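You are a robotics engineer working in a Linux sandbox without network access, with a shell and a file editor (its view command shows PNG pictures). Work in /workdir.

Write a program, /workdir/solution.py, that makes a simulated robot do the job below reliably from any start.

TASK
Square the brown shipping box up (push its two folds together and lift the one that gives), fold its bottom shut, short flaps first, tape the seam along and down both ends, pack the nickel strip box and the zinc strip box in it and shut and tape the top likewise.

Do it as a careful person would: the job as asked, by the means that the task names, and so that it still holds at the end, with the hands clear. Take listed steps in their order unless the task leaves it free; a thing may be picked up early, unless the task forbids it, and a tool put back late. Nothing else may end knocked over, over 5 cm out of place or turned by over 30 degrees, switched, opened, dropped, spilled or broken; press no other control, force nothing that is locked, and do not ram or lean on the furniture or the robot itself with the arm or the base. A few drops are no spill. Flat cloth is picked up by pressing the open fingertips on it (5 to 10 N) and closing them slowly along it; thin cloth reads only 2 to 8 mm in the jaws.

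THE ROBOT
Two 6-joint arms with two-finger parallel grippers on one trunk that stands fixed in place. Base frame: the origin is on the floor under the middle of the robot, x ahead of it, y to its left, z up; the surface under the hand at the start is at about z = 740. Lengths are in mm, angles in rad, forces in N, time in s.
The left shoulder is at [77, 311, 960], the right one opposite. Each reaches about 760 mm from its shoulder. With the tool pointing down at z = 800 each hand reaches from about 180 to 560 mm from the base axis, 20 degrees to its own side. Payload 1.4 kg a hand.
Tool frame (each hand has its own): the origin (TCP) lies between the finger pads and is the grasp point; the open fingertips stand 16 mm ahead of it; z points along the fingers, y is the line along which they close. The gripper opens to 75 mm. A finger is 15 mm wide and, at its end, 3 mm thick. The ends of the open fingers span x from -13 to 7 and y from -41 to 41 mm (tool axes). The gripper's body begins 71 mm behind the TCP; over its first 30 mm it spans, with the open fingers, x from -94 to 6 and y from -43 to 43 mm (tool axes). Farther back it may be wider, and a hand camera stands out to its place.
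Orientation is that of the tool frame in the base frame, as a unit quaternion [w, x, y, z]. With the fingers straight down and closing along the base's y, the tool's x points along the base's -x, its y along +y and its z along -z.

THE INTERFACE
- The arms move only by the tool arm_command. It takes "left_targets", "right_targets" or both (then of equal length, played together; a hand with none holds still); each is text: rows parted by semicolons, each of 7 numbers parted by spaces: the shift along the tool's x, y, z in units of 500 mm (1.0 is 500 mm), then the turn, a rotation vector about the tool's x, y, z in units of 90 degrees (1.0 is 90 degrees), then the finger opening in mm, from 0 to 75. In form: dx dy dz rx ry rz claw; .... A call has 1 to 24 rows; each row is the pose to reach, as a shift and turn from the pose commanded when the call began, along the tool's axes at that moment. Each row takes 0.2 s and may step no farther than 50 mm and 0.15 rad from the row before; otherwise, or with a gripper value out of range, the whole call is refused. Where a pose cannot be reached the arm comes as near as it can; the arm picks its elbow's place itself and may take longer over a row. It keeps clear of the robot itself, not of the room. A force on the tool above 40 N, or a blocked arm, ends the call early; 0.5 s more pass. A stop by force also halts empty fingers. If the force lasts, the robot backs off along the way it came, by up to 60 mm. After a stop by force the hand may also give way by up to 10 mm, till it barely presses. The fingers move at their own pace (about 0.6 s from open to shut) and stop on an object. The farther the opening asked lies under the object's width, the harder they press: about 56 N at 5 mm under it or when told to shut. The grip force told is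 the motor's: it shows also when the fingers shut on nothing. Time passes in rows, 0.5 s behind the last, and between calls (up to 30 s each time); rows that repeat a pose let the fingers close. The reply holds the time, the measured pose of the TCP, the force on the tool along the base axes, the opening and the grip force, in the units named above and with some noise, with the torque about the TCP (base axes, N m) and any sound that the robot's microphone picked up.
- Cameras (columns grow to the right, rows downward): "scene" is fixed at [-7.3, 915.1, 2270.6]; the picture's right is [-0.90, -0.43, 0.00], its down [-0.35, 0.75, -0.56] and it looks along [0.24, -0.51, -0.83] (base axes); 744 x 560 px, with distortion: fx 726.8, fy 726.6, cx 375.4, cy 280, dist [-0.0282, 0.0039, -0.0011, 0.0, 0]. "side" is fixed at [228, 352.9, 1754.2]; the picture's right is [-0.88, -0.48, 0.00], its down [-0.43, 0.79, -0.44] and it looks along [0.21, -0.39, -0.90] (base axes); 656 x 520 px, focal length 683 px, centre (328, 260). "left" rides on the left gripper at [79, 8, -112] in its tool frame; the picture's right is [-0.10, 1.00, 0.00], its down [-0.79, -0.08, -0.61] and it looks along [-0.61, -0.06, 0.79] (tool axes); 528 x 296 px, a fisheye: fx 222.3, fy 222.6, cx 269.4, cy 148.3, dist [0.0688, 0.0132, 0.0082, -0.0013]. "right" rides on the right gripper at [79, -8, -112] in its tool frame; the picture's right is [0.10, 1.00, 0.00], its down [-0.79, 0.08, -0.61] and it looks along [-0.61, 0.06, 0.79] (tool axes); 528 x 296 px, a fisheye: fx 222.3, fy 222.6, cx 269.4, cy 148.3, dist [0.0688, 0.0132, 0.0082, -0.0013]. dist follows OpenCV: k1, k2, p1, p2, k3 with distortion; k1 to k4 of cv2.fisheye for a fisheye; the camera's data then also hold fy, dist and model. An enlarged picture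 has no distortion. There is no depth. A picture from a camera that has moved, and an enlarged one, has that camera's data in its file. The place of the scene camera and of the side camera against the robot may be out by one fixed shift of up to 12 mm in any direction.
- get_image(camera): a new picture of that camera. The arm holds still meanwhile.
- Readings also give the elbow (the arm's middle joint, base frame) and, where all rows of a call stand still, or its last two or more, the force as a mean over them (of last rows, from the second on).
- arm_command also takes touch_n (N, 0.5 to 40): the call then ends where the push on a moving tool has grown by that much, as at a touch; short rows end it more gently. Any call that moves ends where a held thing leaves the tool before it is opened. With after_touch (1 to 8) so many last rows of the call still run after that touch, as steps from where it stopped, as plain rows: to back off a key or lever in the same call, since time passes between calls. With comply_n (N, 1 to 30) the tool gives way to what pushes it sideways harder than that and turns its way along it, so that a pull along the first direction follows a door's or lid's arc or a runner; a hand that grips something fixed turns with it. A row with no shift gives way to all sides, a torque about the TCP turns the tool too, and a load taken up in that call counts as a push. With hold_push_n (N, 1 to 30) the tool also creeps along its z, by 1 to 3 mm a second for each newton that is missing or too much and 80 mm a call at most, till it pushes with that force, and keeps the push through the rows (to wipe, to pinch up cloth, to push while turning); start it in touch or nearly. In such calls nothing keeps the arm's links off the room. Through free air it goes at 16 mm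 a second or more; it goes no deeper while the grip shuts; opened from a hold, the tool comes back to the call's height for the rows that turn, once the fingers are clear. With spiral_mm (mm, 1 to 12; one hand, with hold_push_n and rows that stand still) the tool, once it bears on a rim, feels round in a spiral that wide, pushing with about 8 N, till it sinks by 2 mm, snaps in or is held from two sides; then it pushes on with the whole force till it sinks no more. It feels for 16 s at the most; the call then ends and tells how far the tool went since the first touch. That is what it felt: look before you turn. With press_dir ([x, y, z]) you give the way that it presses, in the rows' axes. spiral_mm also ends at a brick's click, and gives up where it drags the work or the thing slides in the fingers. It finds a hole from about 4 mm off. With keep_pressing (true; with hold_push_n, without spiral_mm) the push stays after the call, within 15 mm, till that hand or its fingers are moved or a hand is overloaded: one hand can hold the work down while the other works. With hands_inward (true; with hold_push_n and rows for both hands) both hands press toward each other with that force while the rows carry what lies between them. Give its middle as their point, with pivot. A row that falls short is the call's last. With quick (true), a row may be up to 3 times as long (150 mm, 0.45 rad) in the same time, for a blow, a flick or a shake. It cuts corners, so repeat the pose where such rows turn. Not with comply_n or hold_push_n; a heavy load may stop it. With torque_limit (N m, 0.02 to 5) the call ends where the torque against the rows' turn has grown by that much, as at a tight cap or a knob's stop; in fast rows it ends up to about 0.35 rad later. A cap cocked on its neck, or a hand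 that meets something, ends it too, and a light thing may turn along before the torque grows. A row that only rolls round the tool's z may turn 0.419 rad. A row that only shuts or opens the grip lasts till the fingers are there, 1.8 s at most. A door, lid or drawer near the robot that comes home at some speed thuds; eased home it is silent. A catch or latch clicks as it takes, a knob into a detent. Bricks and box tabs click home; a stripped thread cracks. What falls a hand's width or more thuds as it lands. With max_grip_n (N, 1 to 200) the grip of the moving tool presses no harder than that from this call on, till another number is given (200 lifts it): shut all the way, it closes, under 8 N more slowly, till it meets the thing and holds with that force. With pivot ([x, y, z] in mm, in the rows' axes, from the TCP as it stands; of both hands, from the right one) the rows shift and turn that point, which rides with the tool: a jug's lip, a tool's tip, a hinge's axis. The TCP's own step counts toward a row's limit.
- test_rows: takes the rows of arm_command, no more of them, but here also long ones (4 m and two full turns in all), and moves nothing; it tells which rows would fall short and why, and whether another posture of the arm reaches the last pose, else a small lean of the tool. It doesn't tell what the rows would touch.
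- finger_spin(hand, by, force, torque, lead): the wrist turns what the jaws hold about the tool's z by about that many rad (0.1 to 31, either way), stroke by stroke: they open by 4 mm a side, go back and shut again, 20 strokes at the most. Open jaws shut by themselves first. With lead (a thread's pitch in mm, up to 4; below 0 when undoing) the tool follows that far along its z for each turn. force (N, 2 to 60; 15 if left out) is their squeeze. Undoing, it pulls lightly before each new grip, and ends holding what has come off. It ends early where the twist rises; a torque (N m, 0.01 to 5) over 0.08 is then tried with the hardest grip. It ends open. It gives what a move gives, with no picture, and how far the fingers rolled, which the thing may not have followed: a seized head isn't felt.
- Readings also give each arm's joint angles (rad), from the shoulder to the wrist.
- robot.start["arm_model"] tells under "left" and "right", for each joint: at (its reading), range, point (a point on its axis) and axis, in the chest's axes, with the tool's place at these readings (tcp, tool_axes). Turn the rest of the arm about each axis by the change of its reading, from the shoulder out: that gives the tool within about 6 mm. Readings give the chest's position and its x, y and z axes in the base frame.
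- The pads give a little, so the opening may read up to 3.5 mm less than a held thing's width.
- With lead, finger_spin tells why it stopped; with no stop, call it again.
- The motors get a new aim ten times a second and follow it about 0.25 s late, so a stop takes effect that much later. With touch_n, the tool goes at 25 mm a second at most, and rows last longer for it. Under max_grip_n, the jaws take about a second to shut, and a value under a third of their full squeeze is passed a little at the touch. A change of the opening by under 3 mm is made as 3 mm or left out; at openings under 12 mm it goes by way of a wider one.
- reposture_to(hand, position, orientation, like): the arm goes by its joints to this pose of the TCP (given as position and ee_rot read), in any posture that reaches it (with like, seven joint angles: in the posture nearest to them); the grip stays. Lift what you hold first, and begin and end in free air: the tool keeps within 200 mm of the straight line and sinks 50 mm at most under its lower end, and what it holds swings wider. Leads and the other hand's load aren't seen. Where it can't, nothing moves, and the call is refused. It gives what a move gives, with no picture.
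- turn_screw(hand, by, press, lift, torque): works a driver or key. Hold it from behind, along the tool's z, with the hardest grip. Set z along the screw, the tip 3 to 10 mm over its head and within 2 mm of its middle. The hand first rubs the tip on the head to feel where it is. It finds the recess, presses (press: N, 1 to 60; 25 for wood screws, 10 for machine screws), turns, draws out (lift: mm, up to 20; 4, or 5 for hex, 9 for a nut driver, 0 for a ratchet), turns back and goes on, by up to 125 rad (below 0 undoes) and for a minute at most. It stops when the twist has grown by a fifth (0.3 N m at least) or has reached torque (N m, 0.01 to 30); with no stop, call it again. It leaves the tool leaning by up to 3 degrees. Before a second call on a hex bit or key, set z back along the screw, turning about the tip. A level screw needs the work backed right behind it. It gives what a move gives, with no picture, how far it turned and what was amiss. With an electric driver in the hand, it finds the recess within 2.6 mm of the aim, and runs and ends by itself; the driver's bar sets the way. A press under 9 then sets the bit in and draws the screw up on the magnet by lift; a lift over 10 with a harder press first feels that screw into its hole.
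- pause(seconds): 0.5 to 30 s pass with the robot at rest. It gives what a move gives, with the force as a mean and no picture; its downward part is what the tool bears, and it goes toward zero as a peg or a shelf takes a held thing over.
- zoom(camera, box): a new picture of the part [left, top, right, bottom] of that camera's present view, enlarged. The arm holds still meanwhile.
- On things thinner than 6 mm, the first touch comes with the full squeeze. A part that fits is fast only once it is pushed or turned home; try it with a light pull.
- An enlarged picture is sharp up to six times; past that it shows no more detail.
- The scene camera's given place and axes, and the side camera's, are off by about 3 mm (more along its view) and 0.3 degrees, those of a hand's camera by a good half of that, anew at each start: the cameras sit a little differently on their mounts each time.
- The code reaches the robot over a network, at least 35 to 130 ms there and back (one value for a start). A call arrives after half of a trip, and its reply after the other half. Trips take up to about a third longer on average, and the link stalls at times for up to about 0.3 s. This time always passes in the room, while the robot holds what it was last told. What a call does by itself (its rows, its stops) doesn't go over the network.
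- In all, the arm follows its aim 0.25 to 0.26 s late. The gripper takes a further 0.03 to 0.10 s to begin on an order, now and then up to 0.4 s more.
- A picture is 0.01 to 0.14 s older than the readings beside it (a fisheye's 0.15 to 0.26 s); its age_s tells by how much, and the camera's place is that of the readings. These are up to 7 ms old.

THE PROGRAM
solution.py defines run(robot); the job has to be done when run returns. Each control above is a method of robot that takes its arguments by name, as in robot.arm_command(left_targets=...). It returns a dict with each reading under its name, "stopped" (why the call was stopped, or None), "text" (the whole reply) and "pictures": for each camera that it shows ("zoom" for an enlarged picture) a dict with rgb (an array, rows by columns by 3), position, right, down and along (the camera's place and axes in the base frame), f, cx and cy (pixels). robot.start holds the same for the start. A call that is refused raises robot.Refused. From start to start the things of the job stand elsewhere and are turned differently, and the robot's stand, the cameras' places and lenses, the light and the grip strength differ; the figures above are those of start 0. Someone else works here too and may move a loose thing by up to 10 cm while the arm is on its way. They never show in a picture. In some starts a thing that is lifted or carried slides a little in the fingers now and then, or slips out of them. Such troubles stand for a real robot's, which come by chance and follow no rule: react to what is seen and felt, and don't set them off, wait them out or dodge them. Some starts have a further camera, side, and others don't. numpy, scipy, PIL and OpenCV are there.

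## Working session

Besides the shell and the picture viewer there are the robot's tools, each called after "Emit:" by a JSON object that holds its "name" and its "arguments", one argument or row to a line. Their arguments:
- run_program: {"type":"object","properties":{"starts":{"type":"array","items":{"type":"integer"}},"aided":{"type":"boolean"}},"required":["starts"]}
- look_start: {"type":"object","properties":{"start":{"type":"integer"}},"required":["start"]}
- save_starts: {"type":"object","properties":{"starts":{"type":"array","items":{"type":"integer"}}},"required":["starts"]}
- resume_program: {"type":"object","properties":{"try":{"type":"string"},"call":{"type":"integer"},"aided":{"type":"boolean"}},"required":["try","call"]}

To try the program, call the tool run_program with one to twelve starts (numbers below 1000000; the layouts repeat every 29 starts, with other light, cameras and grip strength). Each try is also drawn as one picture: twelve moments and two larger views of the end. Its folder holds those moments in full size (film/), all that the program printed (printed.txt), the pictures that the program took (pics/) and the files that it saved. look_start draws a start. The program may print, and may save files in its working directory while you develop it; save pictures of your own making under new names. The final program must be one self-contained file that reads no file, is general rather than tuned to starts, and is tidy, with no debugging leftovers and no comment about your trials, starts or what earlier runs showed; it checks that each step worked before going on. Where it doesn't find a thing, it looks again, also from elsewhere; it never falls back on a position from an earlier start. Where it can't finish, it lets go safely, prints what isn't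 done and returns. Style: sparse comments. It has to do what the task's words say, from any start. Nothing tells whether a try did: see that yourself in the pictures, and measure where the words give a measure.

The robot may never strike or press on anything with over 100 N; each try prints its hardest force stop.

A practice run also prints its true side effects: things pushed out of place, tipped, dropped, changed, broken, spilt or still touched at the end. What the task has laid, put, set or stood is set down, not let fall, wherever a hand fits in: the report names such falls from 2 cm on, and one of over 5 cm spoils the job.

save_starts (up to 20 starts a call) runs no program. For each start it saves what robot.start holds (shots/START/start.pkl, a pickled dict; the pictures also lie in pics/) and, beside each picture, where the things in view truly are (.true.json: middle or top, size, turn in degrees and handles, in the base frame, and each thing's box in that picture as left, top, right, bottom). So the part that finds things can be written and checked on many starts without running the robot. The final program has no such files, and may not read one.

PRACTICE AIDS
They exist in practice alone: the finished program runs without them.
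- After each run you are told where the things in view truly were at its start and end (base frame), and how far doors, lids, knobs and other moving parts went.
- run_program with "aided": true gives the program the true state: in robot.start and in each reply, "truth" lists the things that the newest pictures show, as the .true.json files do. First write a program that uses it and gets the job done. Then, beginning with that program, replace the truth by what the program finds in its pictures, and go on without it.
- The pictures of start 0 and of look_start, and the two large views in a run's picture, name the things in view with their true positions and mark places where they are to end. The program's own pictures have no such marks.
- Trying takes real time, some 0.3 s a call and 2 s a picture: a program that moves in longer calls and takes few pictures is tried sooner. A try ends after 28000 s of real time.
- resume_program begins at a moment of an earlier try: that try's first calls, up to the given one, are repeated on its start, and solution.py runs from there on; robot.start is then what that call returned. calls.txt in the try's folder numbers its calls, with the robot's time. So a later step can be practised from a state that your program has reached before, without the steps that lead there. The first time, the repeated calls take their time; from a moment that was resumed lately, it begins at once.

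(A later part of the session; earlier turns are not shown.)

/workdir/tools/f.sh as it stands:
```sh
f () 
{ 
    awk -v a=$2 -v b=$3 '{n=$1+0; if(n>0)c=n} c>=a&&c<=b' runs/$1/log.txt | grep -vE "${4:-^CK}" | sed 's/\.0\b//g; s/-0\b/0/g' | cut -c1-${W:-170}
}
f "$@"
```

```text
start 152: the program ran to its end; ended at 1497 s after 790 calls; force stops 0; side effects: none; picture: runs/117_start152/film.png
truly, at the start (base frame, mm): brown shipping box middle [410.0, -128.0, 742.0], turned -73.0 degrees; nickel strip box middle [425.0, 120.0, 758.0], turned -4.0 degrees; brown shipping box inside top [372.0, -140.0, 813.0], turned -73.0 degrees; zinc strip box middle [568.0, 70.0, 758.0], turned -123.0 degrees; brown shipping box back bottom flap middle [374.0, -286.0, 751.0], turned to 0.0 degrees (shut 90.0, open 0.0); brown shipping box front bottom flap middle [332.0, -153.0, 742.0], turned to 0.0 degrees (shut 90.0, open 0.0); brown shipping box back wall middle [452.0, -262.0, 751.0], turned to 178.0 degrees (shut 90.0, open 0.0); brown shipping box left bottom flap middle [327.0, -123.0, 748.0], turned to 0.0 degrees (shut 90.0, open 0.0); brown shipping box left wall middle [401.0, -100.0, 748.0], turned to 2.0 degrees (shut 90.0, open 0.0); brown shipping box back top flap middle [530.0, -237.0, 751.0], turned to 0.0 degrees (shut 90.0, open 0.0); brown shipping box front top flap middle [488.0, -104.0, 742.0], turned to 0.0 degrees (shut 90.0, open 0.0); brown shipping box left top flap middle [475.0, -76.0, 748.0], turned to 0.0 degrees (shut 90.0, open 0.0); red tape gun middle [561.0, -448.0, 769.0], turned 2.0 degrees
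truly, at the end (base frame, mm): brown shipping box middle [446.0, -78.0, 787.0], turned 1.0 degrees; nickel strip box middle [469.0, -137.0, 764.0], turned -89.0 degrees; brown shipping box inside top [447.0, -150.0, 748.0], turned 1.0 degrees; zinc strip box middle [410.0, -147.0, 765.0], turned -92.0 degrees; brown shipping box left top flap middle [381.0, -151.0, 829.0], turned to 89.7 degrees (shut 90.0, open 0.0); brown shipping box back top flap middle [448.0, -186.0, 833.0], turned to 89.9 degrees (shut 90.0, open 0.0); brown shipping box left wall middle [346.0, -151.0, 787.0], turned to 89.8 degrees (shut 90.0, open 0.0); brown shipping box back wall middle [449.0, -222.0, 787.0], turned to 90.2 degrees (shut 90.0, open 0.0); brown shipping box front top flap middle [447.0, -114.0, 833.0], turned to 89.9 degrees (shut 90.0, open 0.0); brown shipping box left bottom flap middle [381.0, -151.0, 745.0], turned to 89.7 degrees (shut 90.0, open 0.0); brown shipping box right top flap middle [514.0, -149.0, 829.0], turned to 89.7 degrees (shut 90.0, open 0.0); brown shipping box back bottom flap middle [448.0, -186.0, 742.0], turned to 90.0 degrees (shut 90.0, open 0.0); brown shipping box front bottom flap middle [447.0, -114.0, 742.0], turned to 90.0 degrees (shut 90.0, open 0.0); brown shipping box right wall middle [549.0, -149.0, 787.0], turned to 89.8 degrees (shut 90.0, open 0.0); red tape gun middle [582.0, -456.0, 769.0], turned 1.0 degrees
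truly, parts that move: brown shipping box back bottom flap turns from 90 (shut) to 0 (open) degrees: 0 at the start, -2 to 90.4 on the way, 90 at the end; brown shipping box front bottom flap turns from 90 (shut) to 0 (open) degrees: 0 at the start, -0.3 to 90.3 on the way, 90 at the end; brown shipping box back wall turns from 90 (shut) to 0 (open) degrees: 178 at the start, 45 to 178 on the way, 90.2 at the end; brown shipping box left bottom flap turns from 90 (shut) to 0 (open) degrees: 0 at the start, 0 to 142.8 on the way, 89.7 at the end; brown shipping box left wall turns from 90 (shut) to 0 (open) degrees: 2 at the start, 2 to 135 on the way, 89.8 at the end; brown shipping box back top flap turns from 90 (shut) to 0 (open) degrees: 0 at the start, -2.5 to 90.3 on the way, 89.9 at the end; brown shipping box front top flap turns from 90 (shut) to 0 (open) degrees: 0 at the start, -2 to 90.3 on the way, 89.9 at the end; brown shipping box left top flap turns from 90 (shut) to 0 (open) degrees: 0 at the start, 0 to 129.3 on the way, 89.7 at the end

start 163: the program ran to its end; ended at 1408 s after 783 calls; force stops 0; side effects: none; picture: runs/117_start163/film.png
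truly, at the start (base frame, mm): brown shipping box middle [363.0, -41.0, 742.0], turned -74.0 degrees; nickel strip box middle [290.0, 216.0, 758.0], turned 47.0 degrees; brown shipping box inside top [325.0, -52.0, 813.0], turned -74.0 degrees; zinc strip box middle [484.0, 154.0, 758.0], turned 33.0 degrees; brown shipping box back bottom flap middle [325.0, -198.0, 751.0], turned to 0.0 degrees (shut 90.0, open 0.0); brown shipping box front bottom flap middle [285.0, -63.0, 742.0], turned to 0.0 degrees (shut 90.0, open 0.0); brown shipping box left bottom flap middle [281.0, -33.0, 748.0], turned to 0.0 degrees (shut 90.0, open 0.0); brown shipping box back wall middle [403.0, -175.0, 751.0], turned to 178.0 degrees (shut 90.0, open 0.0); brown shipping box left wall middle [355.0, -12.0, 748.0], turned to 2.0 degrees (shut 90.0, open 0.0); brown shipping box back top flap middle [481.0, -152.0, 751.0], turned to 0.0 degrees (shut 90.0, open 0.0); brown shipping box front top flap middle [442.0, -18.0, 742.0], turned to 0.0 degrees (shut 90.0, open 0.0); brown shipping box left top flap middle [429.0, 10.0, 748.0], turned to 0.0 degrees (shut 90.0, open 0.0); red tape gun middle [402.0, -439.0, 769.0], turned 8.0 degrees; box leaflet middle [674.0, -54.0, 873.0], turned -93.0 degrees
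truly, at the end (base frame, mm): brown shipping box middle [385.0, 21.0, 787.0], turned 18.0 degrees; nickel strip box middle [439.0, -30.0, 765.0], turned 108.0 degrees; brown shipping box inside top [407.0, -47.0, 748.0], turned 18.0 degrees; zinc strip box middle [370.0, -56.0, 765.0], turned -75.0 degrees; red tape gun middle [404.0, -436.0, 769.0], turned 7.0 degrees; brown shipping box left top flap middle [344.0, -67.0, 829.0], turned to 90.0 degrees (shut 90.0, open 0.0); brown shipping box back top flap middle [418.0, -81.0, 833.0], turned to 90.1 degrees (shut 90.0, open 0.0); brown shipping box left wall middle [310.0, -78.0, 787.0], turned to 89.8 degrees (shut 90.0, open 0.0); brown shipping box back wall middle [429.0, -115.0, 787.0], turned to 90.2 degrees (shut 90.0, open 0.0); brown shipping box left bottom flap middle [344.0, -67.0, 745.0], turned to 89.7 degrees (shut 90.0, open 0.0); brown shipping box front top flap middle [396.0, -13.0, 833.0], turned to 90.3 degrees (shut 90.0, open 0.0); brown shipping box back bottom flap middle [418.0, -81.0, 742.0], turned to 90.0 degrees (shut 90.0, open 0.0); brown shipping box right top flap middle [470.0, -27.0, 829.0], turned to 90.0 degrees (shut 90.0, open 0.0); brown shipping box front bottom flap middle [396.0, -13.0, 742.0], turned to 90.0 degrees (shut 90.0, open 0.0); brown shipping box right wall middle [504.0, -16.0, 787.0], turned to 89.8 degrees (shut 90.0, open 0.0)
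truly, parts that move: brown shipping box back bottom flap turns from 90 (shut) to 0 (open) degrees: 0 at the start, -2.1 to 90.4 on the way, 90 at the end; brown shipping box front bottom flap turns from 90 (shut) to 0 (open) degrees: 0 at the start, -1.1 to 90.3 on the way, 90 at the end; brown shipping box left bottom flap turns from 90 (shut) to 0 (open) degrees: 0 at the start, 0 to 141.8 on the way, 89.7 at the end; brown shipping box back wall turns from 90 (shut) to 0 (open) degrees: 178 at the start, 45 to 178 on the way, 90.2 at the end; brown shipping box left wall turns from 90 (shut) to 0 (open) degrees: 2 at the start, 2 to 135 on the way, 89.8 at the end; brown shipping box back top flap turns from 90 (shut) to 0 (open) degrees: 0 at the start, -2.3 to 90.3 on the way, 90.1 at the end; brown shipping box front top flap turns from 90 (shut) to 0 (open) degrees: 0 at the start, -1.4 to 90.3 on the way, 90.3 at the end; brown shipping box left top flap turns from 90 (shut) to 0 (open) degrees: 0 at the start, 0 to 129.3 on the way, 90 at the end

start 174: the program ran to its end; ended at 1529 s after 829 calls; force stops 0; side effects: none; picture: runs/117_start174/film.png
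truly, at the start (base frame, mm): brown shipping box middle [479.0, -93.0, 742.0], turned -98.0 degrees; nickel strip box middle [347.0, 118.0, 758.0], turned 106.0 degrees; brown shipping box inside top [440.0, -88.0, 813.0], turned -98.0 degrees; zinc strip box middle [541.0, 119.0, 758.0], turned 28.0 degrees; brown shipping box back bottom flap middle [380.0, -221.0, 751.0], turned to 0.0 degrees (shut 90.0, open 0.0); brown shipping box front bottom flap middle [399.0, -82.0, 742.0], turned to 0.0 degrees (shut 90.0, open 0.0); brown shipping box left bottom flap middle [407.0, -53.0, 748.0], turned to 0.0 degrees (shut 90.0, open 0.0); brown shipping box right bottom flap middle [380.0, -251.0, 744.0], turned to -0.0 degrees (shut 90.0, open 0.0); brown shipping box back wall middle [461.0, -232.0, 751.0], turned to 178.0 degrees (shut 90.0, open 0.0); brown shipping box left wall middle [483.0, -63.0, 748.0], turned to 2.0 degrees (shut 90.0, open 0.0); brown shipping box right wall middle [457.0, -262.0, 744.0], turned to 2.0 degrees (shut 90.0, open 0.0); brown shipping box back top flap middle [542.0, -242.0, 751.0], turned to 0.0 degrees (shut 90.0, open 0.0); brown shipping box front top flap middle [560.0, -104.0, 742.0], turned to 0.0 degrees (shut 90.0, open 0.0); brown shipping box left top flap middle [560.0, -73.0, 748.0], turned to 0.0 degrees (shut 90.0, open 0.0); brown shipping box right top flap middle [534.0, -272.0, 744.0], turned to -0.0 degrees (shut 90.0, open 0.0)
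truly, at the end (base frame, mm): brown shipping box middle [445.0, -74.0, 787.0], turned 2.0 degrees; nickel strip box middle [485.0, -148.0, 765.0], turned 92.0 degrees; brown shipping box inside top [447.0, -146.0, 748.0], turned 2.0 degrees; zinc strip box middle [415.0, -147.0, 765.0], turned -90.0 degrees; brown shipping box left top flap middle [381.0, -148.0, 829.0], turned to 90.0 degrees (shut 90.0, open 0.0); brown shipping box back top flap middle [449.0, -182.0, 833.0], turned to 90.0 degrees (shut 90.0, open 0.0); brown shipping box left wall middle [346.0, -149.0, 787.0], turned to 89.8 degrees (shut 90.0, open 0.0); brown shipping box back wall middle [450.0, -218.0, 787.0], turned to 90.2 degrees (shut 90.0, open 0.0); brown shipping box front top flap middle [446.0, -110.0, 833.0], turned to 90.3 degrees (shut 90.0, open 0.0); brown shipping box left bottom flap middle [381.0, -148.0, 745.0], turned to 89.7 degrees (shut 90.0, open 0.0); brown shipping box right top flap middle [514.0, -144.0, 829.0], turned to 90.0 degrees (shut 90.0, open 0.0); brown shipping box back bottom flap middle [449.0, -182.0, 742.0], turned to 90.0 degrees (shut 90.0, open 0.0); brown shipping box front bottom flap middle [446.0, -110.0, 742.0], turned to 90.0 degrees (shut 90.0, open 0.0); brown shipping box right wall middle [549.0, -143.0, 787.0], turned to 89.8 degrees (shut 90.0, open 0.0); red tape gun middle [564.0, -471.0, 769.0], turned 6.0 degrees
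truly, parts that move: brown shipping box back bottom flap turns from 90 (shut) to 0 (open) degrees: 0 at the start, -3.2 to 90.4 on the way, 90 at the end; brown shipping box front bottom flap turns from 90 (shut) to 0 (open) degrees: 0 at the start, -0.1 to 90.4 on the way, 90 at the end; brown shipping box left bottom flap turns from 90 (shut) to 0 (open) degrees: 0 at the start, 0 to 142.1 on the way, 89.7 at the end; brown shipping box right bottom flap turns from 90 (shut) to 0 (open) degrees: -0 at the start, -0 to 143.7 on the way, 89.7 at the end; brown shipping box back wall turns from 90 (shut) to 0 (open) degrees: 178 at the start, 45 to 178 on the way, 90.2 at the end; brown shipping box left wall turns from 90 (shut) to 0 (open) degrees: 2 at the start, 2 to 135 on the way, 89.8 at the end; brown shipping box right wall turns from 90 (shut) to 0 (open) degrees: 2 at the start, 2 to 135 on the way, 89.8 at the end; brown shipping box back top flap turns from 90 (shut) to 0 (open) degrees: 0 at the start, -4.3 to 90.3 on the way, 90 at the end

start 177: the program ran to its end; ended at 1546 s after 856 calls; force stops 0; side effects: none; picture: runs/117_start177/film.png
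truly, at the start (base frame, mm): brown shipping box middle [379.0, -132.0, 742.0], turned -3.0 degrees; nickel strip box middle [305.0, 58.0, 758.0], turned -115.0 degrees; brown shipping box inside top [377.0, -171.0, 813.0], turned -3.0 degrees; zinc strip box middle [501.0, 96.0, 758.0], turned 38.0 degrees; brown shipping box left bottom flap middle [345.0, -207.0, 748.0], turned to 0.0 degrees (shut 90.0, open 0.0); brown shipping box front bottom flap middle [375.0, -213.0, 742.0], turned to 0.0 degrees (shut 90.0, open 0.0); brown shipping box left wall middle [349.0, -130.0, 748.0], turned to 2.0 degrees (shut 90.0, open 0.0); brown shipping box left top flap middle [353.0, -53.0, 748.0], turned to 0.0 degrees (shut 90.0, open 0.0); brown shipping box back bottom flap middle [514.0, -220.0, 751.0], turned to 0.0 degrees (shut 90.0, open 0.0); brown shipping box front top flap middle [383.0, -50.0, 742.0], turned to 0.0 degrees (shut 90.0, open 0.0); brown shipping box back wall middle [518.0, -139.0, 751.0], turned to 178.0 degrees (shut 90.0, open 0.0); brown shipping box right bottom flap middle [545.0, -217.0, 744.0], turned to -0.0 degrees (shut 90.0, open 0.0); brown shipping box back top flap middle [523.0, -57.0, 751.0], turned to 0.0 degrees (shut 90.0, open 0.0); brown shipping box right top flap middle [552.0, -63.0, 744.0], turned to -0.0 degrees (shut 90.0, open 0.0); red tape gun middle [496.0, -489.0, 769.0], turned -3.0 degrees
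truly, at the end (base frame, mm): brown shipping box middle [447.0, -218.0, 787.0], turned 180.0 degrees; nickel strip box middle [427.0, -155.0, 764.0], turned 90.0 degrees; brown shipping box inside top [447.0, -146.0, 748.0], turned 180.0 degrees; zinc strip box middle [480.0, -144.0, 765.0], turned 90.0 degrees; brown shipping box right top flap middle [381.0, -146.0, 829.0], turned to 90.0 degrees (shut 90.0, open 0.0); brown shipping box front top flap middle [447.0, -182.0, 833.0], turned to 90.2 degrees (shut 90.0, open 0.0); brown shipping box right wall middle [345.0, -145.0, 787.0], turned to 89.8 degrees (shut 90.0, open 0.0); brown shipping box back top flap middle [447.0, -110.0, 833.0], turned to 90.3 degrees (shut 90.0, open 0.0); brown shipping box left top flap middle [513.0, -146.0, 829.0], turned to 90.0 degrees (shut 90.0, open 0.0); brown shipping box front bottom flap middle [447.0, -182.0, 742.0], turned to 90.0 degrees (shut 90.0, open 0.0); brown shipping box back wall middle [447.0, -74.0, 787.0], turned to 90.2 degrees (shut 90.0, open 0.0); brown shipping box back bottom flap middle [447.0, -110.0, 742.0], turned to 90.0 degrees (shut 90.0, open 0.0); red tape gun middle [520.0, -491.0, 769.0], turned 0.0 degrees; brown shipping box left wall middle [549.0, -146.0, 787.0], turned to 89.8 degrees (shut 90.0, open 0.0); brown shipping box left bottom flap middle [513.0, -146.0, 745.0], turned to 89.7 degrees (shut 90.0, open 0.0)
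truly, parts that move: brown shipping box left bottom flap turns from 90 (shut) to 0 (open) degrees: 0 at the start, 0 to 141.8 on the way, 89.7 at the end; brown shipping box front bottom flap turns from 90 (shut) to 0 (open) degrees: 0 at the start, -0.8 to 90.3 on the way, 90 at the end; brown shipping box left wall turns from 90 (shut) to 0 (open) degrees: 2 at the start, 2 to 135 on the way, 89.8 at the end; brown shipping box left top flap turns from 90 (shut) to 0 (open) degrees: 0 at the start, 0 to 129.3 on the way, 90 at the end; brown shipping box back bottom flap turns from 90 (shut) to 0 (open) degrees: 0 at the start, -2.1 to 90.4 on the way, 90 at the end; brown shipping box front top flap turns from 90 (shut) to 0 (open) degrees: 0 at the start, -1.9 to 90.3 on the way, 90.2 at the end; brown shipping box back wall turns from 90 (shut) to 0 (open) degrees: 178 at the start, 45 to 178 on the way, 90.2 at the end; brown shipping box right bottom flap turns from 90 (shut) to 0 (open) degrees: -0 at the start, -0 to 143.5 on the way, 89.7 at the end

start 180: the program ran to its end; ended at 1489 s after 798 calls; force stops 0; side effects: none; picture: runs/117_start180/film.png
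truly, at the start (base frame, mm): nickel strip box middle [376.0, 110.0, 758.0], turned -90.0 degrees; brown shipping box inside top [484.0, -26.0, 813.0], turned -117.0 degrees; zinc strip box middle [595.0, 261.0, 758.0], turned 125.0 degrees; brown shipping box back bottom flap middle [384.0, -132.0, 751.0], turned to 0.0 degrees (shut 90.0, open 0.0); brown shipping box right bottom flap middle [374.0, -161.0, 744.0], turned to -0.0 degrees (shut 90.0, open 0.0); brown shipping box back wall middle [457.0, -169.0, 751.0], turned to 178.0 degrees (shut 90.0, open 0.0); brown shipping box right wall middle [443.0, -196.0, 744.0], turned to 2.0 degrees (shut 90.0, open 0.0); brown shipping box front bottom flap middle [447.0, -7.0, 742.0], turned to 0.0 degrees (shut 90.0, open 0.0); brown shipping box left bottom flap middle [464.0, 18.0, 748.0], turned to 0.0 degrees (shut 90.0, open 0.0); brown shipping box left wall middle [533.0, -17.0, 748.0], turned to 2.0 degrees (shut 90.0, open 0.0); brown shipping box back top flap middle [530.0, -205.0, 751.0], turned to 0.0 degrees (shut 90.0, open 0.0); brown shipping box right top flap middle [513.0, -230.0, 744.0], turned to -0.0 degrees (shut 90.0, open 0.0); brown shipping box front top flap middle [592.0, -80.0, 742.0], turned to 0.0 degrees (shut 90.0, open 0.0); brown shipping box left top flap middle [602.0, -51.0, 748.0], turned to 0.0 degrees (shut 90.0, open 0.0); red tape gun middle [484.0, -377.0, 769.0], turned -5.0 degrees
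truly, at the end (base frame, mm): brown shipping box middle [436.0, -67.0, 787.0], turned 3.0 degrees; nickel strip box middle [478.0, -135.0, 765.0], turned -89.0 degrees; brown shipping box inside top [440.0, -139.0, 748.0], turned 3.0 degrees; zinc strip box middle [420.0, -134.0, 764.0], turned 93.0 degrees; brown shipping box left top flap middle [374.0, -143.0, 829.0], turned to 90.0 degrees (shut 90.0, open 0.0); brown shipping box back top flap middle [442.0, -175.0, 833.0], turned to 90.0 degrees (shut 90.0, open 0.0); brown shipping box left wall middle [339.0, -145.0, 787.0], turned to 89.8 degrees (shut 90.0, open 0.0); brown shipping box back wall middle [444.0, -211.0, 787.0], turned to 90.2 degrees (shut 90.0, open 0.0); brown shipping box front top flap middle [438.0, -103.0, 833.0], turned to 90.3 degrees (shut 90.0, open 0.0); red tape gun middle [485.0, -375.0, 769.0], turned -6.0 degrees; brown shipping box left bottom flap middle [374.0, -143.0, 745.0], turned to 89.7 degrees (shut 90.0, open 0.0); brown shipping box right top flap middle [506.0, -135.0, 829.0], turned to 90.0 degrees (shut 90.0, open 0.0); brown shipping box back bottom flap middle [442.0, -175.0, 742.0], turned to 90.0 degrees (shut 90.0, open 0.0); brown shipping box front bottom flap middle [438.0, -103.0, 742.0], turned to 90.0 degrees (shut 90.0, open 0.0); brown shipping box right wall middle [542.0, -134.0, 787.0], turned to 89.8 degrees (shut 90.0, open 0.0)
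truly, parts that move: brown shipping box back bottom flap turns from 90 (shut) to 0 (open) degrees: 0 at the start, -2.9 to 90.3 on the way, 90 at the end; brown shipping box right bottom flap turns from 90 (shut) to 0 (open) degrees: -0 at the start, -0 to 143 on the way, 89.7 at the end; brown shipping box back wall turns from 90 (shut) to 0 (open) degrees: 178 at the start, 45 to 178 on the way, 90.2 at the end; brown shipping box right wall turns from 90 (shut) to 0 (open) degrees: 2 at the start, 2 to 135 on the way, 89.8 at the end; brown shipping box front bottom flap turns from 90 (shut) to 0 (open) degrees: 0 at the start, -0.5 to 90.3 on the way, 90 at the end; brown shipping box left bottom flap turns from 90 (shut) to 0 (open) degrees: 0 at the start, 0 to 142.4 on the way, 89.7 at the end; brown shipping box left wall turns from 90 (shut) to 0 (open) degrees: 2 at the start, 2 to 135 on the way, 89.8 at the end; brown shipping box back top flap turns from 90 (shut) to 0 (open) degrees: 0 at the start, -2 to 90.3 on the way, 90 at the end

start 183: the program ran to its end; ended at 1836 s after 1027 calls; force stops 0; side effects: none; picture: runs/117_start183/film.png
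truly, at the start (base frame, mm): brown shipping box middle [442.0, -98.0, 742.0], turned -95.0 degrees; nickel strip box middle [336.0, 114.0, 758.0], turned 86.0 degrees; brown shipping box inside top [403.0, -95.0, 813.0], turned -95.0 degrees; zinc strip box middle [447.0, 142.0, 758.0], turned 105.0 degrees; red tape gun middle [468.0, -416.0, 769.0], turned 7.0 degrees; brown shipping box right bottom flap middle [351.0, -261.0, 744.0], turned to -0.0 degrees (shut 90.0, open 0.0); brown shipping box right wall middle [428.0, -267.0, 744.0], turned to 2.0 degrees (shut 90.0, open 0.0); brown shipping box back bottom flap middle [349.0, -230.0, 751.0], turned to 0.0 degrees (shut 90.0, open 0.0); brown shipping box back wall middle [430.0, -237.0, 751.0], turned to 178.0 degrees (shut 90.0, open 0.0); brown shipping box back top flap middle [511.0, -244.0, 751.0], turned to 0.0 degrees (shut 90.0, open 0.0)
truly, at the end (base frame, mm): brown shipping box middle [429.0, -42.0, 787.0], turned 6.0 degrees; nickel strip box middle [469.0, -100.0, 765.0], turned 95.0 degrees; brown shipping box inside top [437.0, -113.0, 748.0], turned 6.0 degrees; zinc strip box middle [404.0, -117.0, 765.0], turned 94.0 degrees; brown shipping box left top flap middle [371.0, -120.0, 829.0], turned to 90.0 degrees (shut 90.0, open 0.0); brown shipping box back top flap middle [441.0, -149.0, 833.0], turned to 90.1 degrees (shut 90.0, open 0.0); brown shipping box left wall middle [335.0, -124.0, 787.0], turned to 89.8 degrees (shut 90.0, open 0.0); brown shipping box back wall middle [445.0, -185.0, 787.0], turned to 90.2 degrees (shut 90.0, open 0.0); brown shipping box front top flap middle [433.0, -77.0, 833.0], turned to 90.3 degrees (shut 90.0, open 0.0); red tape gun middle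 [497.0, -420.0, 769.0], turned 9.0 degrees; brown shipping box left bottom flap middle [371.0, -120.0, 745.0], turned to 89.7 degrees (shut 90.0, open 0.0); brown shipping box right top flap middle [502.0, -106.0, 829.0], turned to 90.0 degrees (shut 90.0, open 0.0); brown shipping box back bottom flap middle [441.0, -149.0, 742.0], turned to 90.0 degrees (shut 90.0, open 0.0); brown shipping box front bottom flap middle [433.0, -77.0, 742.0], turned to 90.0 degrees (shut 90.0, open 0.0); brown shipping box right wall middle [538.0, -102.0, 787.0], turned to 89.8 degrees (shut 90.0, open 0.0)
truly, parts that move: brown shipping box right bottom flap turns from 90 (shut) to 0 (open) degrees: -0 at the start, -0 to 143.9 on the way, 89.7 at the end; brown shipping box right wall turns from 90 (shut) to 0 (open) degrees: 2 at the start, 2 to 135 on the way, 89.8 at the end; brown shipping box back bottom flap turns from 90 (shut) to 0 (open) degrees: 0 at the start, -4.1 to 90.4 on the way, 90 at the end; brown shipping box back wall turns from 90 (shut) to 0 (open) degrees: 178 at the start, 45 to 178 on the way, 90.2 at the end; brown shipping box back top flap turns from 90 (shut) to 0 (open) degrees: 0 at the start, -3.1 to 90.3 on the way, 90.1 at the end; brown shipping box front bottom flap turns from 90 (shut) to 0 (open) degrees: 0 at the start, -0.5 to 90.3 on the way, 90 at the end; brown shipping box left bottom flap turns from 90 (shut) to 0 (open) degrees: 0 at the start, 0 to 141.3 on the way, 89.7 at the end; brown shipping box left wall turns from 90 (shut) to 0 (open) degrees: 2 at the start, 2 to 135 on the way, 89.8 at the end

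start 186: the program ran to its end; ended at 1945 s after 1055 calls; force stops 1, the hardest at 40 N; side effects: none; picture: runs/117_start186/film.png
truly, at the start (base frame, mm): brown shipping box middle [350.0, -5.0, 742.0], turned -90.0 degrees; nickel strip box middle [296.0, 288.0, 758.0], turned -137.0 degrees; brown shipping box inside top [310.0, -5.0, 813.0], turned -90.0 degrees; zinc strip box middle [416.0, 156.0, 758.0], turned -145.0 degrees; brown shipping box back bottom flap middle [269.0, -145.0, 751.0], turned to 0.0 degrees (shut 90.0, open 0.0); brown shipping box front bottom flap middle [269.0, -5.0, 742.0], turned to 0.0 degrees (shut 90.0, open 0.0); brown shipping box back wall middle [350.0, -145.0, 751.0], turned to 178.0 degrees (shut 90.0, open 0.0); brown shipping box left bottom flap middle [273.0, 25.0, 748.0], turned to 0.0 degrees (shut 90.0, open 0.0); brown shipping box right bottom flap middle [273.0, -175.0, 744.0], turned to -0.0 degrees (shut 90.0, open 0.0); brown shipping box left wall middle [350.0, 25.0, 748.0], turned to 2.0 degrees (shut 90.0, open 0.0); brown shipping box right wall middle [350.0, -175.0, 744.0], turned to 2.0 degrees (shut 90.0, open 0.0); brown shipping box back top flap middle [431.0, -145.0, 751.0], turned to 0.0 degrees (shut 90.0, open 0.0); brown shipping box front top flap middle [431.0, -5.0, 742.0], turned to 0.0 degrees (shut 90.0, open 0.0); brown shipping box left top flap middle [427.0, 25.0, 748.0], turned to 0.0 degrees (shut 90.0, open 0.0); brown shipping box right top flap middle [428.0, -175.0, 744.0], turned to -0.0 degrees (shut 90.0, open 0.0); red tape gun middle [389.0, -388.0, 769.0], turned 5.0 degrees
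truly, at the end (base frame, mm): brown shipping box middle [431.0, -39.0, 787.0], turned 8.0 degrees; nickel strip box middle [459.0, -92.0, 764.0], turned -81.0 degrees; brown shipping box inside top [441.0, -110.0, 748.0], turned 8.0 degrees; zinc strip box middle [407.0, -109.0, 765.0], turned 98.0 degrees; red tape gun middle [392.0, -385.0, 769.0], turned 6.0 degrees; brown shipping box left top flap middle [376.0, -119.0, 829.0], turned to 90.0 degrees (shut 90.0, open 0.0); brown shipping box back top flap middle [447.0, -145.0, 833.0], turned to 90.1 degrees (shut 90.0, open 0.0); brown shipping box left wall middle [341.0, -125.0, 787.0], turned to 89.8 degrees (shut 90.0, open 0.0); brown shipping box back wall middle [452.0, -181.0, 787.0], turned to 90.2 degrees (shut 90.0, open 0.0); brown shipping box front top flap middle [436.0, -74.0, 833.0], turned to 90.3 degrees (shut 90.0, open 0.0); brown shipping box left bottom flap middle [376.0, -119.0, 745.0], turned to 89.7 degrees (shut 90.0, open 0.0); brown shipping box back bottom flap middle [447.0, -145.0, 742.0], turned to 90.0 degrees (shut 90.0, open 0.0); brown shipping box right top flap middle [507.0, -100.0, 829.0], turned to 90.0 degrees (shut 90.0, open 0.0); brown shipping box front bottom flap middle [436.0, -74.0, 742.0], turned to 90.0 degrees (shut 90.0, open 0.0); brown shipping box right wall middle [542.0, -95.0, 787.0], turned to 89.8 degrees (shut 90.0, open 0.0)
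truly, parts that move: brown shipping box back bottom flap turns from 90 (shut) to 0 (open) degrees: 0 at the start, -2.1 to 90.4 on the way, 90 at the end; brown shipping box front bottom flap turns from 90 (shut) to 0 (open) degrees: 0 at the start, -0.9 to 90.3 on the way, 90 at the end; brown shipping box back wall turns from 90 (shut) to 0 (open) degrees: 178 at the start, 45 to 178 on the way, 90.2 at the end; brown shipping box left bottom flap turns from 90 (shut) to 0 (open) degrees: 0 at the start, 0 to 141.7 on the way, 89.7 at the end; brown shipping box right bottom flap turns from 90 (shut) to 0 (open) degrees: -0 at the start, -0 to 143.5 on the way, 89.7 at the end; brown shipping box left wall turns from 90 (shut) to 0 (open) degrees: 2 at the start, 2 to 135 on the way, 89.8 at the end; brown shipping box right wall turns from 90 (shut) to 0 (open) degrees: 2 at the start, 2 to 135 on the way, 89.8 at the end; brown shipping box back top flap turns from 90 (shut) to 0 (open) degrees: 0 at the start, -2.3 to 90.3 on the way, 90.1 at the end

start 189: the program ran to its end; ended at 1512 s after 813 calls; force stops 0; side effects: none; picture: runs/117_start189/film.png
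truly, at the start (base frame, mm): brown shipping box middle [403.0, -123.0, 742.0], turned -104.0 degrees; nickel strip box middle [325.0, 116.0, 758.0], turned -85.0 degrees; brown shipping box inside top [365.0, -114.0, 813.0], turned -104.0 degrees; zinc strip box middle [441.0, 130.0, 758.0], turned 43.0 degrees; brown shipping box front bottom flap middle [324.0, -104.0, 742.0], turned to 0.0 degrees (shut 90.0, open 0.0); brown shipping box left wall middle [410.0, -94.0, 748.0], turned to 2.0 degrees (shut 90.0, open 0.0); brown shipping box left bottom flap middle [335.0, -76.0, 748.0], turned to 0.0 degrees (shut 90.0, open 0.0); brown shipping box back wall middle [370.0, -259.0, 751.0], turned to 178.0 degrees (shut 90.0, open 0.0); brown shipping box back bottom flap middle [291.0, -240.0, 751.0], turned to 0.0 degrees (shut 90.0, open 0.0); brown shipping box front top flap middle [482.0, -143.0, 742.0], turned to 0.0 degrees (shut 90.0, open 0.0); brown shipping box left top flap middle [486.0, -113.0, 748.0], turned to 0.0 degrees (shut 90.0, open 0.0); brown shipping box back top flap middle [449.0, -279.0, 751.0], turned to 0.0 degrees (shut 90.0, open 0.0); box leaflet middle [681.0, -157.0, 873.0], turned -105.0 degrees; red tape gun middle [422.0, -488.0, 769.0], turned 2.0 degrees
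truly, at the end (base frame, mm): brown shipping box middle [405.0, -17.0, 787.0], turned 9.0 degrees; nickel strip box middle [448.0, -71.0, 765.0], turned -82.0 degrees; brown shipping box inside top [417.0, -88.0, 748.0], turned 9.0 degrees; zinc strip box middle [396.0, -90.0, 764.0], turned -81.0 degrees; brown shipping box left top flap middle [351.0, -98.0, 829.0], turned to 90.0 degrees (shut 90.0, open 0.0); brown shipping box back top flap middle [423.0, -123.0, 833.0], turned to 90.0 degrees (shut 90.0, open 0.0); brown shipping box back wall middle [428.0, -159.0, 787.0], turned to 90.2 degrees (shut 90.0, open 0.0); brown shipping box left wall middle [316.0, -104.0, 787.0], turned to 89.8 degrees (shut 90.0, open 0.0); red tape gun middle [427.0, -487.0, 769.0], turned 1.0 degrees; brown shipping box front top flap middle [411.0, -52.0, 833.0], turned to 90.3 degrees (shut 90.0, open 0.0); brown shipping box left bottom flap middle [351.0, -98.0, 745.0], turned to 89.7 degrees (shut 90.0, open 0.0); brown shipping box back bottom flap middle [423.0, -123.0, 742.0], turned to 90.0 degrees (shut 90.0, open 0.0); brown shipping box right top flap middle [482.0, -77.0, 829.0], turned to 90.0 degrees (shut 90.0, open 0.0); brown shipping box front bottom flap middle [411.0, -52.0, 742.0], turned to 90.0 degrees (shut 90.0, open 0.0); brown shipping box right wall middle [517.0, -72.0, 787.0], turned to 89.8 degrees (shut 90.0, open 0.0)
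truly, parts that move: brown shipping box front bottom flap turns from 90 (shut) to 0 (open) degrees: 0 at the start, -0.2 to 90.3 on the way, 90 at the end; brown shipping box left wall turns from 90 (shut) to 0 (open) degrees: 2 at the start, 2 to 135 on the way, 89.8 at the end; brown shipping box left bottom flap turns from 90 (shut) to 0 (open) degrees: 0 at the start, 0 to 141.8 on the way, 89.7 at the end; brown shipping box back wall turns from 90 (shut) to 0 (open) degrees: 178 at the start, 45 to 178 on the way, 90.2 at the end; brown shipping box back bottom flap turns from 90 (shut) to 0 (open) degrees: 0 at the start, -3.1 to 90.3 on the way, 90 at the end; brown shipping box front top flap turns from 90 (shut) to 0 (open) degrees: 0 at the start, -1 to 90.3 on the way, 90.3 at the end; brown shipping box left top flap turns from 90 (shut) to 0 (open) degrees: 0 at the start, 0 to 129.3 on the way, 90 at the end; brown shipping box back top flap turns from 90 (shut) to 0 (open) degrees: 0 at the start, -2.3 to 90.4 on the way, 90 at the end

start 192: the program ran to its end; ended at 1451 s after 818 calls; force stops 0; side effects: none; picture: runs/117_start192/film.png
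truly, at the start (base frame, mm): brown shipping box middle [363.0, -40.0, 742.0], turned -74.0 degrees; nickel strip box middle [290.0, 216.0, 758.0], turned 47.0 degrees; brown shipping box inside top [325.0, -52.0, 813.0], turned -74.0 degrees; zinc strip box middle [484.0, 155.0, 758.0], turned 33.0 degrees; brown shipping box left bottom flap middle [281.0, -33.0, 748.0], turned to 0.0 degrees (shut 90.0, open 0.0); brown shipping box front bottom flap middle [285.0, -63.0, 742.0], turned to 0.0 degrees (shut 90.0, open 0.0); brown shipping box left wall middle [355.0, -12.0, 748.0], turned to 2.0 degrees (shut 90.0, open 0.0); brown shipping box back bottom flap middle [325.0, -198.0, 751.0], turned to 0.0 degrees (shut 90.0, open 0.0); brown shipping box back wall middle [403.0, -175.0, 751.0], turned to 178.0 degrees (shut 90.0, open 0.0); brown shipping box left top flap middle [429.0, 10.0, 748.0], turned to 0.0 degrees (shut 90.0, open 0.0); brown shipping box front top flap middle [442.0, -18.0, 742.0], turned to 0.0 degrees (shut 90.0, open 0.0); brown shipping box back top flap middle [481.0, -152.0, 751.0], turned to 0.0 degrees (shut 90.0, open 0.0); box leaflet middle [674.0, -54.0, 873.0], turned -93.0 degrees
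truly, at the end (base frame, mm): brown shipping box middle [384.0, 18.0, 787.0], turned 17.0 degrees; nickel strip box middle [434.0, -30.0, 765.0], turned 108.0 degrees; zinc strip box middle [372.0, -58.0, 765.0], turned -75.0 degrees; red tape gun middle [405.0, -432.0, 769.0], turned 8.0 degrees; brown shipping box left top flap middle [342.0, -70.0, 829.0], turned to 90.0 degrees (shut 90.0, open 0.0); brown shipping box back top flap middle [416.0, -85.0, 833.0], turned to 90.0 degrees (shut 90.0, open 0.0); brown shipping box left wall middle [308.0, -80.0, 787.0], turned to 89.8 degrees (shut 90.0, open 0.0); brown shipping box back wall middle [426.0, -120.0, 787.0], turned to 90.2 degrees (shut 90.0, open 0.0); brown shipping box left bottom flap middle [342.0, -70.0, 745.0], turned to 89.7 degrees (shut 90.0, open 0.0); brown shipping box front top flap middle [395.0, -16.0, 833.0], turned to 90.3 degrees (shut 90.0, open 0.0); brown shipping box back bottom flap middle [416.0, -85.0, 742.0], turned to 90.0 degrees (shut 90.0, open 0.0); brown shipping box right top flap middle [469.0, -32.0, 829.0], turned to 90.0 degrees (shut 90.0, open 0.0); brown shipping box front bottom flap middle [395.0, -16.0, 742.0], turned to 90.0 degrees (shut 90.0, open 0.0); brown shipping box right wall middle [503.0, -22.0, 787.0], turned to 89.8 degrees (shut 90.0, open 0.0)
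truly, parts that move: brown shipping box left bottom flap turns from 90 (shut) to 0 (open) degrees: 0 at the start, 0 to 141.7 on the way, 89.7 at the end; brown shipping box front bottom flap turns from 90 (shut) to 0 (open) degrees: 0 at the start, -0.9 to 90.3 on the way, 90 at the end; brown shipping box left wall turns from 90 (shut) to 0 (open) degrees: 2 at the start, 2 to 135 on the way, 89.8 at the end; brown shipping box back bottom flap turns from 90 (shut) to 0 (open) degrees: 0 at the start, -2.1 to 90.4 on the way, 90 at the end; brown shipping box back wall turns from 90 (shut) to 0 (open) degrees: 178 at the start, 45 to 178 on the way, 90.2 at the end; brown shipping box left top flap turns from 90 (shut) to 0 (open) degrees: 0 at the start, 0 to 129.4 on the way, 90 at the end; brown shipping box front top flap turns from 90 (shut) to 0 (open) degrees: 0 at the start, -2 to 90.3 on the way, 90.3 at the end; brown shipping box back top flap turns from 90 (shut) to 0 (open) degrees: 0 at the start, -2.3 to 90.3 on the way, 90 at the end
```

```bash
cd /workdir; for s in 141 146 150 183 186; do echo "== $s"; grep -E "TROUBLE|retry|FAILED|STOPPED|\*\* .*(stopped|thud|reach)|whole False|anchor|peek" runs/117_start$s/log.txt | grep -v "retry a move\|TROUBLE a move" | cut -c1-150 | head -24; done; for s in 152 163 174 177 180 189 192; do echo "== $s"; grep -E "TROUBLE|retry|FAILED|STOPPED|\*\* .*(stopped|thud|reach)|whole False|anchor|peek" runs/117_start$s/log.txt | cut -c1-110 | head -5; done
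```

```text
== 141
442 **  stopped in row 4 (left hand): the force on the tool passed its limit at 40 N (the readings are from after the stop); the commanded pose is now
445 **  stopped in row 2 (left hand): the force on the tool passed its limit at 40 N (the readings are from after the stop); the commanded pose is now
463 TROUBLE the zinc has been moved
472 anchor left (-14.5,10.4,-23.7)
480 TROUBLE the zinc has been moved
490 anchor left (-24.3,18.3,-27.9)
498 ** reach left row 14 (row 14: the arm would meet the other arm; short by 18.0 mm and 0.052 rad) [('(82,53,24,81,84,111)', 262, 51), ('(82,53,24,81
499 ** reach left row 1 (row 1: the arm would meet the other arm; short by 19.0 mm and 0.07 rad) [('(82,53,24,81,84,111)', 262, 51), ('(82,53,24,81,84
500 anchor left (23.4,23.2,-6.4)
502 ** reach left row 1 (row 1: the arm would meet the other arm; short by 21.0 mm and 0.07 rad) [('(82,53,24,81,84,111)', 263, 51), ('(82,53,24,81,84
503 ** reach left row 1 (row 1: the arm would meet the other arm; short by 18.0 mm and 0.07 rad) [('(82,53,24,81,84,111)', 263, 51), ('(82,53,24,81,84
513 TROUBLE the zinc has been moved
523 anchor left (-26.1,17.5,-24.8)
564 **  stopped in row 8 (left hand): the force on the tool passed its limit at 40 N (the readings are from after the stop); the commanded pose is now
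566 TROUBLE the zinc does not go down
584 anchor left (-30.6,20.1,-29.4)
604 **  stopped in row 2 (left hand): the force on the tool passed its limit at 40 N (the readings are from after the stop); the commanded pose is now
606 TROUBLE the zinc does not go down
624 anchor left (-30.1,20.9,-29.0)
644 **  stopped in row 3 (left hand): the force on the tool passed its limit at 40 N (the readings are from after the stop); the commanded pose is now
646 TROUBLE the zinc does not go down
664 anchor left (-36.0,24.5,-37.6)
685 **  stopped in row 3 (left hand): the force on the tool passed its limit at 40 N (the readings are from after the stop); the commanded pose is now
687 TROUBLE the zinc does not go down
== 146
848 whole False
934 TROUBLE the gun has turned in the jaws
1049 TROUBLE the roller has left the seam
1126 TROUBLE the tape does not stick to the box
== 150
79 ** reach left row 1 (row 1: the arm would meet the robot's body; short by 5.0 mm and 0.017 rad) [('(46,8,159,-8,71,-39)', 141, 12), ('(46,8,159,-8,
473 **  stopped in row 7 (left hand): the held thing left the tool; the commanded pose is now the measured one
== 183
212 peek L(425,-137,898) e(-4,-1,-7) g0 R(418,-205,942) e(-6,-1,-14) g0 T front(431,-73,854) yaw 177.0 tilt 89 shear 89 B 90/90/90/16 T 0/0/15/-0
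215 peek L(425,-136,897) e(-4,1,-8) g0 R(418,-208,930) e(-7,-9,-15) g0 T front(431,-72,854) yaw 177.0 tilt 89 shear 89 B 90/90/90/16 T 0/0/16/-1
220 TROUBLE the long flaps are not shut
239 peek L(423,-133,898) e(-8,-3,-7) g0 R(421,-209,961) e(-7,8,-5) g0 T front(431,-78,856) yaw 177.0 tilt 90 shear 89 B 90/90/90/13 T 0/0/10/-0
242 peek L(423,-133,898) e(-8,-3,-7) g0 R(420,-200,959) e(-9,10,-5) g0 T front(431,-78,856) yaw 177.0 tilt 90 shear 89 B 90/90/90/22 T 0/0/10/-0
245 peek L(422,-132,898) e(-8,-2,-8) g0 R(421,-188,951) e(-8,9,-5) g0 T front(431,-78,856) yaw 177.0 tilt 90 shear 89 B 90/90/90/35 T 0/0/10/-0
248 peek L(423,-132,898) e(-7,-2,-7) g0 R(422,-183,945) e(-7,9,-0) g0 T front(431,-78,856) yaw 177.0 tilt 90 shear 89 B 90/90/90/43 T 0/0/10/-0
251 peek L(424,-131,898) e(-7,-1,-7) g0 R(422,-176,934) e(-7,9,1) g0 T front(431,-78,856) yaw 177.0 tilt 90 shear 89 B 90/90/90/57 T 0/0/10/-0
254 peek L(425,-131,898) e(-5,-1,-7) g0 R(422,-173,920) e(-7,9,2) g0 T front(431,-78,856) yaw 177.0 tilt 90 shear 89 B 90/90/90/71 T 0/0/10/-0
257 peek L(425,-131,899) e(-5,-1,-6) g0 R(423,-174,903) e(-6,6,-2) g0 T front(431,-78,856) yaw 177.0 tilt 90 shear 89 B 90/90/90/90 T 0/0/10/-0
330 TROUBLE the roller has left the seam
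603 anchor right (33.9,-9.6,-9.3)
== 186
444 **  stopped in row 6 (left hand): the force on the tool passed its limit at 40 N (the readings are from after the stop); the commanded pose is now
642 **  stopped in row 2 (left hand): the arm was blocked (hand on something outside); the commanded pose is now the measured one
743 **  stopped in row 2 (left hand): the arm was blocked (hand on something outside); the commanded pose is now the measured one
826 ** rip stopped in row 3 (left hand): the arm was blocked (hand on something outside); the commanded pose is now the measured one
== 152
432 **  stopped in row 5 (left hand): the held thing left the tool; the commanded pose is now the measured one
432 TROUBLE a move was stopped: stopped in row 5 (left hand): the held thing left the tool; the commanded pose
== 163
364 ** reach right row 1 (row 1: the arm can't take that pose from this posture; short by 0.0 mm and 0.087 rad
== 174
179 peek L(425,-142,897) e(-7,-3,-8) g0 R(420,-214,961) e(-5,12,-5) g0 T front(436,-71,856) yaw 172.0 tilt 90 
182 peek L(424,-143,897) e(-9,-4,-9) g0 R(416,-205,955) e(-10,13,-9) g0 T front(436,-71,856) yaw 172.0 tilt 90
185 peek L(424,-142,896) e(-8,-3,-9) g0 R(418,-205,943) e(-9,1,-12) g0 T front(436,-71,856) yaw 172.0 tilt 90 
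188 peek L(425,-140,896) e(-7,-1,-9) g0 R(420,-208,931) e(-8,-7,-15) g0 T front(437,-69,856) yaw 172.0 tilt 90
191 peek L(425,-137,896) e(-7,2,-9) g0 R(422,-210,913) e(-6,-17,-19) g0 T front(437,-67,856) yaw 172.0 tilt 90
== 177
639 TROUBLE the roller has left the seam
== 180
435 TROUBLE the box has been moved
== 189
== 192
```

```bash
cd /workdir; tools/f.sh 117_start141 400 530 '^CK|^[0-9]+ box' | cut -c1-170 | head -60; awk '$1>=430 && $1<=450' runs/117_start141/dev.txt | cut -c1-170
```

```text
400 swing (398,-86.9,0,935) 2.23 (1.2,0.2,0.2)
405 swing (398,-86.9,0,870.1) 2.04 (0.1,0.2,-1.3)
408 swing (430,-86.9,0,851.4) 2.18 (-1.8,0.2,0.8)
410 swing (448.5,-86.9,0,835.9) 1.68 (-1,0.2,0.4)
412 swing (460.6,-86.9,0,822.1) 0.76 (0.4,0.2,3.3)
     T front(434,-10,787) yaw -1 tilt 90 shear 89 B 90/90/90/90 T 1/0/1/0
422 STEP pack top
  ! slack -12 left (396,-53,1070) (32,64,24,91,68,60)
424 contents nickel 0
424 contents zinc 0
424 pack nickel [(7.3,6.9,7.8,-25.9,176.4,169,151.7,117.5) 27.2] (0,1,0)
427 nickel (409.8,133.3,0.8) 0.85 116
427 take nickel 0 [0 -30 0] 72.8 45
429 nickel (412.3,131.5,0.3) 1.00 75
430 at nickel (-3.3,1.2,0.3)
437 confirm (0.1,0.2,0.2) 0.91 [[79 90] [90 93] [48 55]]
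  ! slack -14 left (469,-53,798) (45,77,24,80,90,-46)
  ! slack -14 left (469,-53,798) (45,77,24,80,90,-46)
  ! slack -13 left (469,-53,773) (45,79,24,77,90,-46)
442 **  stopped in row 4 (left hand): the force on the tool passed its limit at 40 N (the readings are from after the stop); the commanded pose is now the measured one
  ! slack -13 left (469,-53,773) (45,79,24,77,90,-46)
443 down (-14,18.3,13.7) (0.6,0.2,0)
  ! slack -13 left (469,-53,773) (45,79,24,77,90,-46)
  ! slack -13 left (469,-53,773) (45,79,24,77,90,-46)
445 **  stopped in row 2 (left hand): the force on the tool passed its limit at 40 N (the readings are from after the stop); the commanded pose is now the measured one
446 TROUBLE a move was stopped: stopped in row 2 (left hand): the force on the tool passed its limit at 40 N (the readings are from after the stop); the commanded pose is
Beginning anew: a move was stopped: stopped in row 2 (left hand): the force on the tool passed its limit at 40 N (the readings are from after the stop); the commanded pos
  ! slack -9 left (463,-49,1029) (45,48,24,85,91,-46)
     T front(437,-5,787) yaw -2 tilt 90 shear 89 B 90/90/90/90 T 1/0/0/0
456 STEP pack top
  ! slack -12 left (399,-47,1070) (32,64,24,91,68,60)
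458 contents nickel 31
458 contents zinc 0
458 pack zinc [(6.3,7.9,9.8,18.5,138.1,144.7,147.3,140) 37] (0,1,0)
461 zinc (530.9,137.3,89.8) 0.46 67
461 zinc (508,137.2,90.6) 0.54 79
461 take zinc 180 [0 -30 0] 57.1 45
463 zinc (517,134.5,90) 0.22 16
463 TROUBLE the zinc has been moved
Beginning anew: the zinc has been moved.
     T front(435,-35,787) yaw 3 tilt 90 shear 89 B 90/90/90/90 T 1/0/-1/0
471 STEP pack top
  ! slack -20 left (403,-76,1070) (34,64,24,91,68,62)
472 anchor left (-14.5,10.4,-23.7)
  ! slack -20 left (403,-76,1070) (34,64,24,91,68,62)
475 contents nickel 38
475 contents zinc 0
475 pack zinc [(8.7,9.4,7.2,-6.4,150.5,155.3,140.8,99.4) 31.5] (0.1,1,0)
478 zinc (531,142.6,89.8) 0.41 55
478 zinc (484.3,147.3,89.8) 0.52 75
478 take zinc 180 [0 -30 0] 77.4 45
480 zinc (481.6,138.8,90) 0.25 19
480 TROUBLE the zinc has been moved
Beginning anew: the zinc has been moved.
     T front(439,-50,787) yaw 4 tilt 90 shear 89 B 90/90/90/90 T 1/0/1/0
489 STEP pack top
  ! slack -26 left (408,-93,1070) (35,65,24,91,68,64)
490 anchor left (-24.3,18.3,-27.9)
  ! slack -26 left (408,-93,1070) (35,65,24,91,68,64)
493 contents nickel 38
440 left 41 8.4 (-21,23,-28) (-0.5,0.9,4.5,2.9,-1.2,-0.7) (44,76,19,74,89,-40) step 35 5 
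442 left 13 2.4 (9,-5,-6) (-0.8,2.5,-3.8,-0.4,-1.7,-0.8) (45,76,28,73,90,-40) step 17 4 STOP
445 left 21 4.2 (8,-12,-15) (-0.7,3.6,-4.5,-1.8,-3.0,0.6) (44,76,28,74,91,-40) step 0 2 STOP
```

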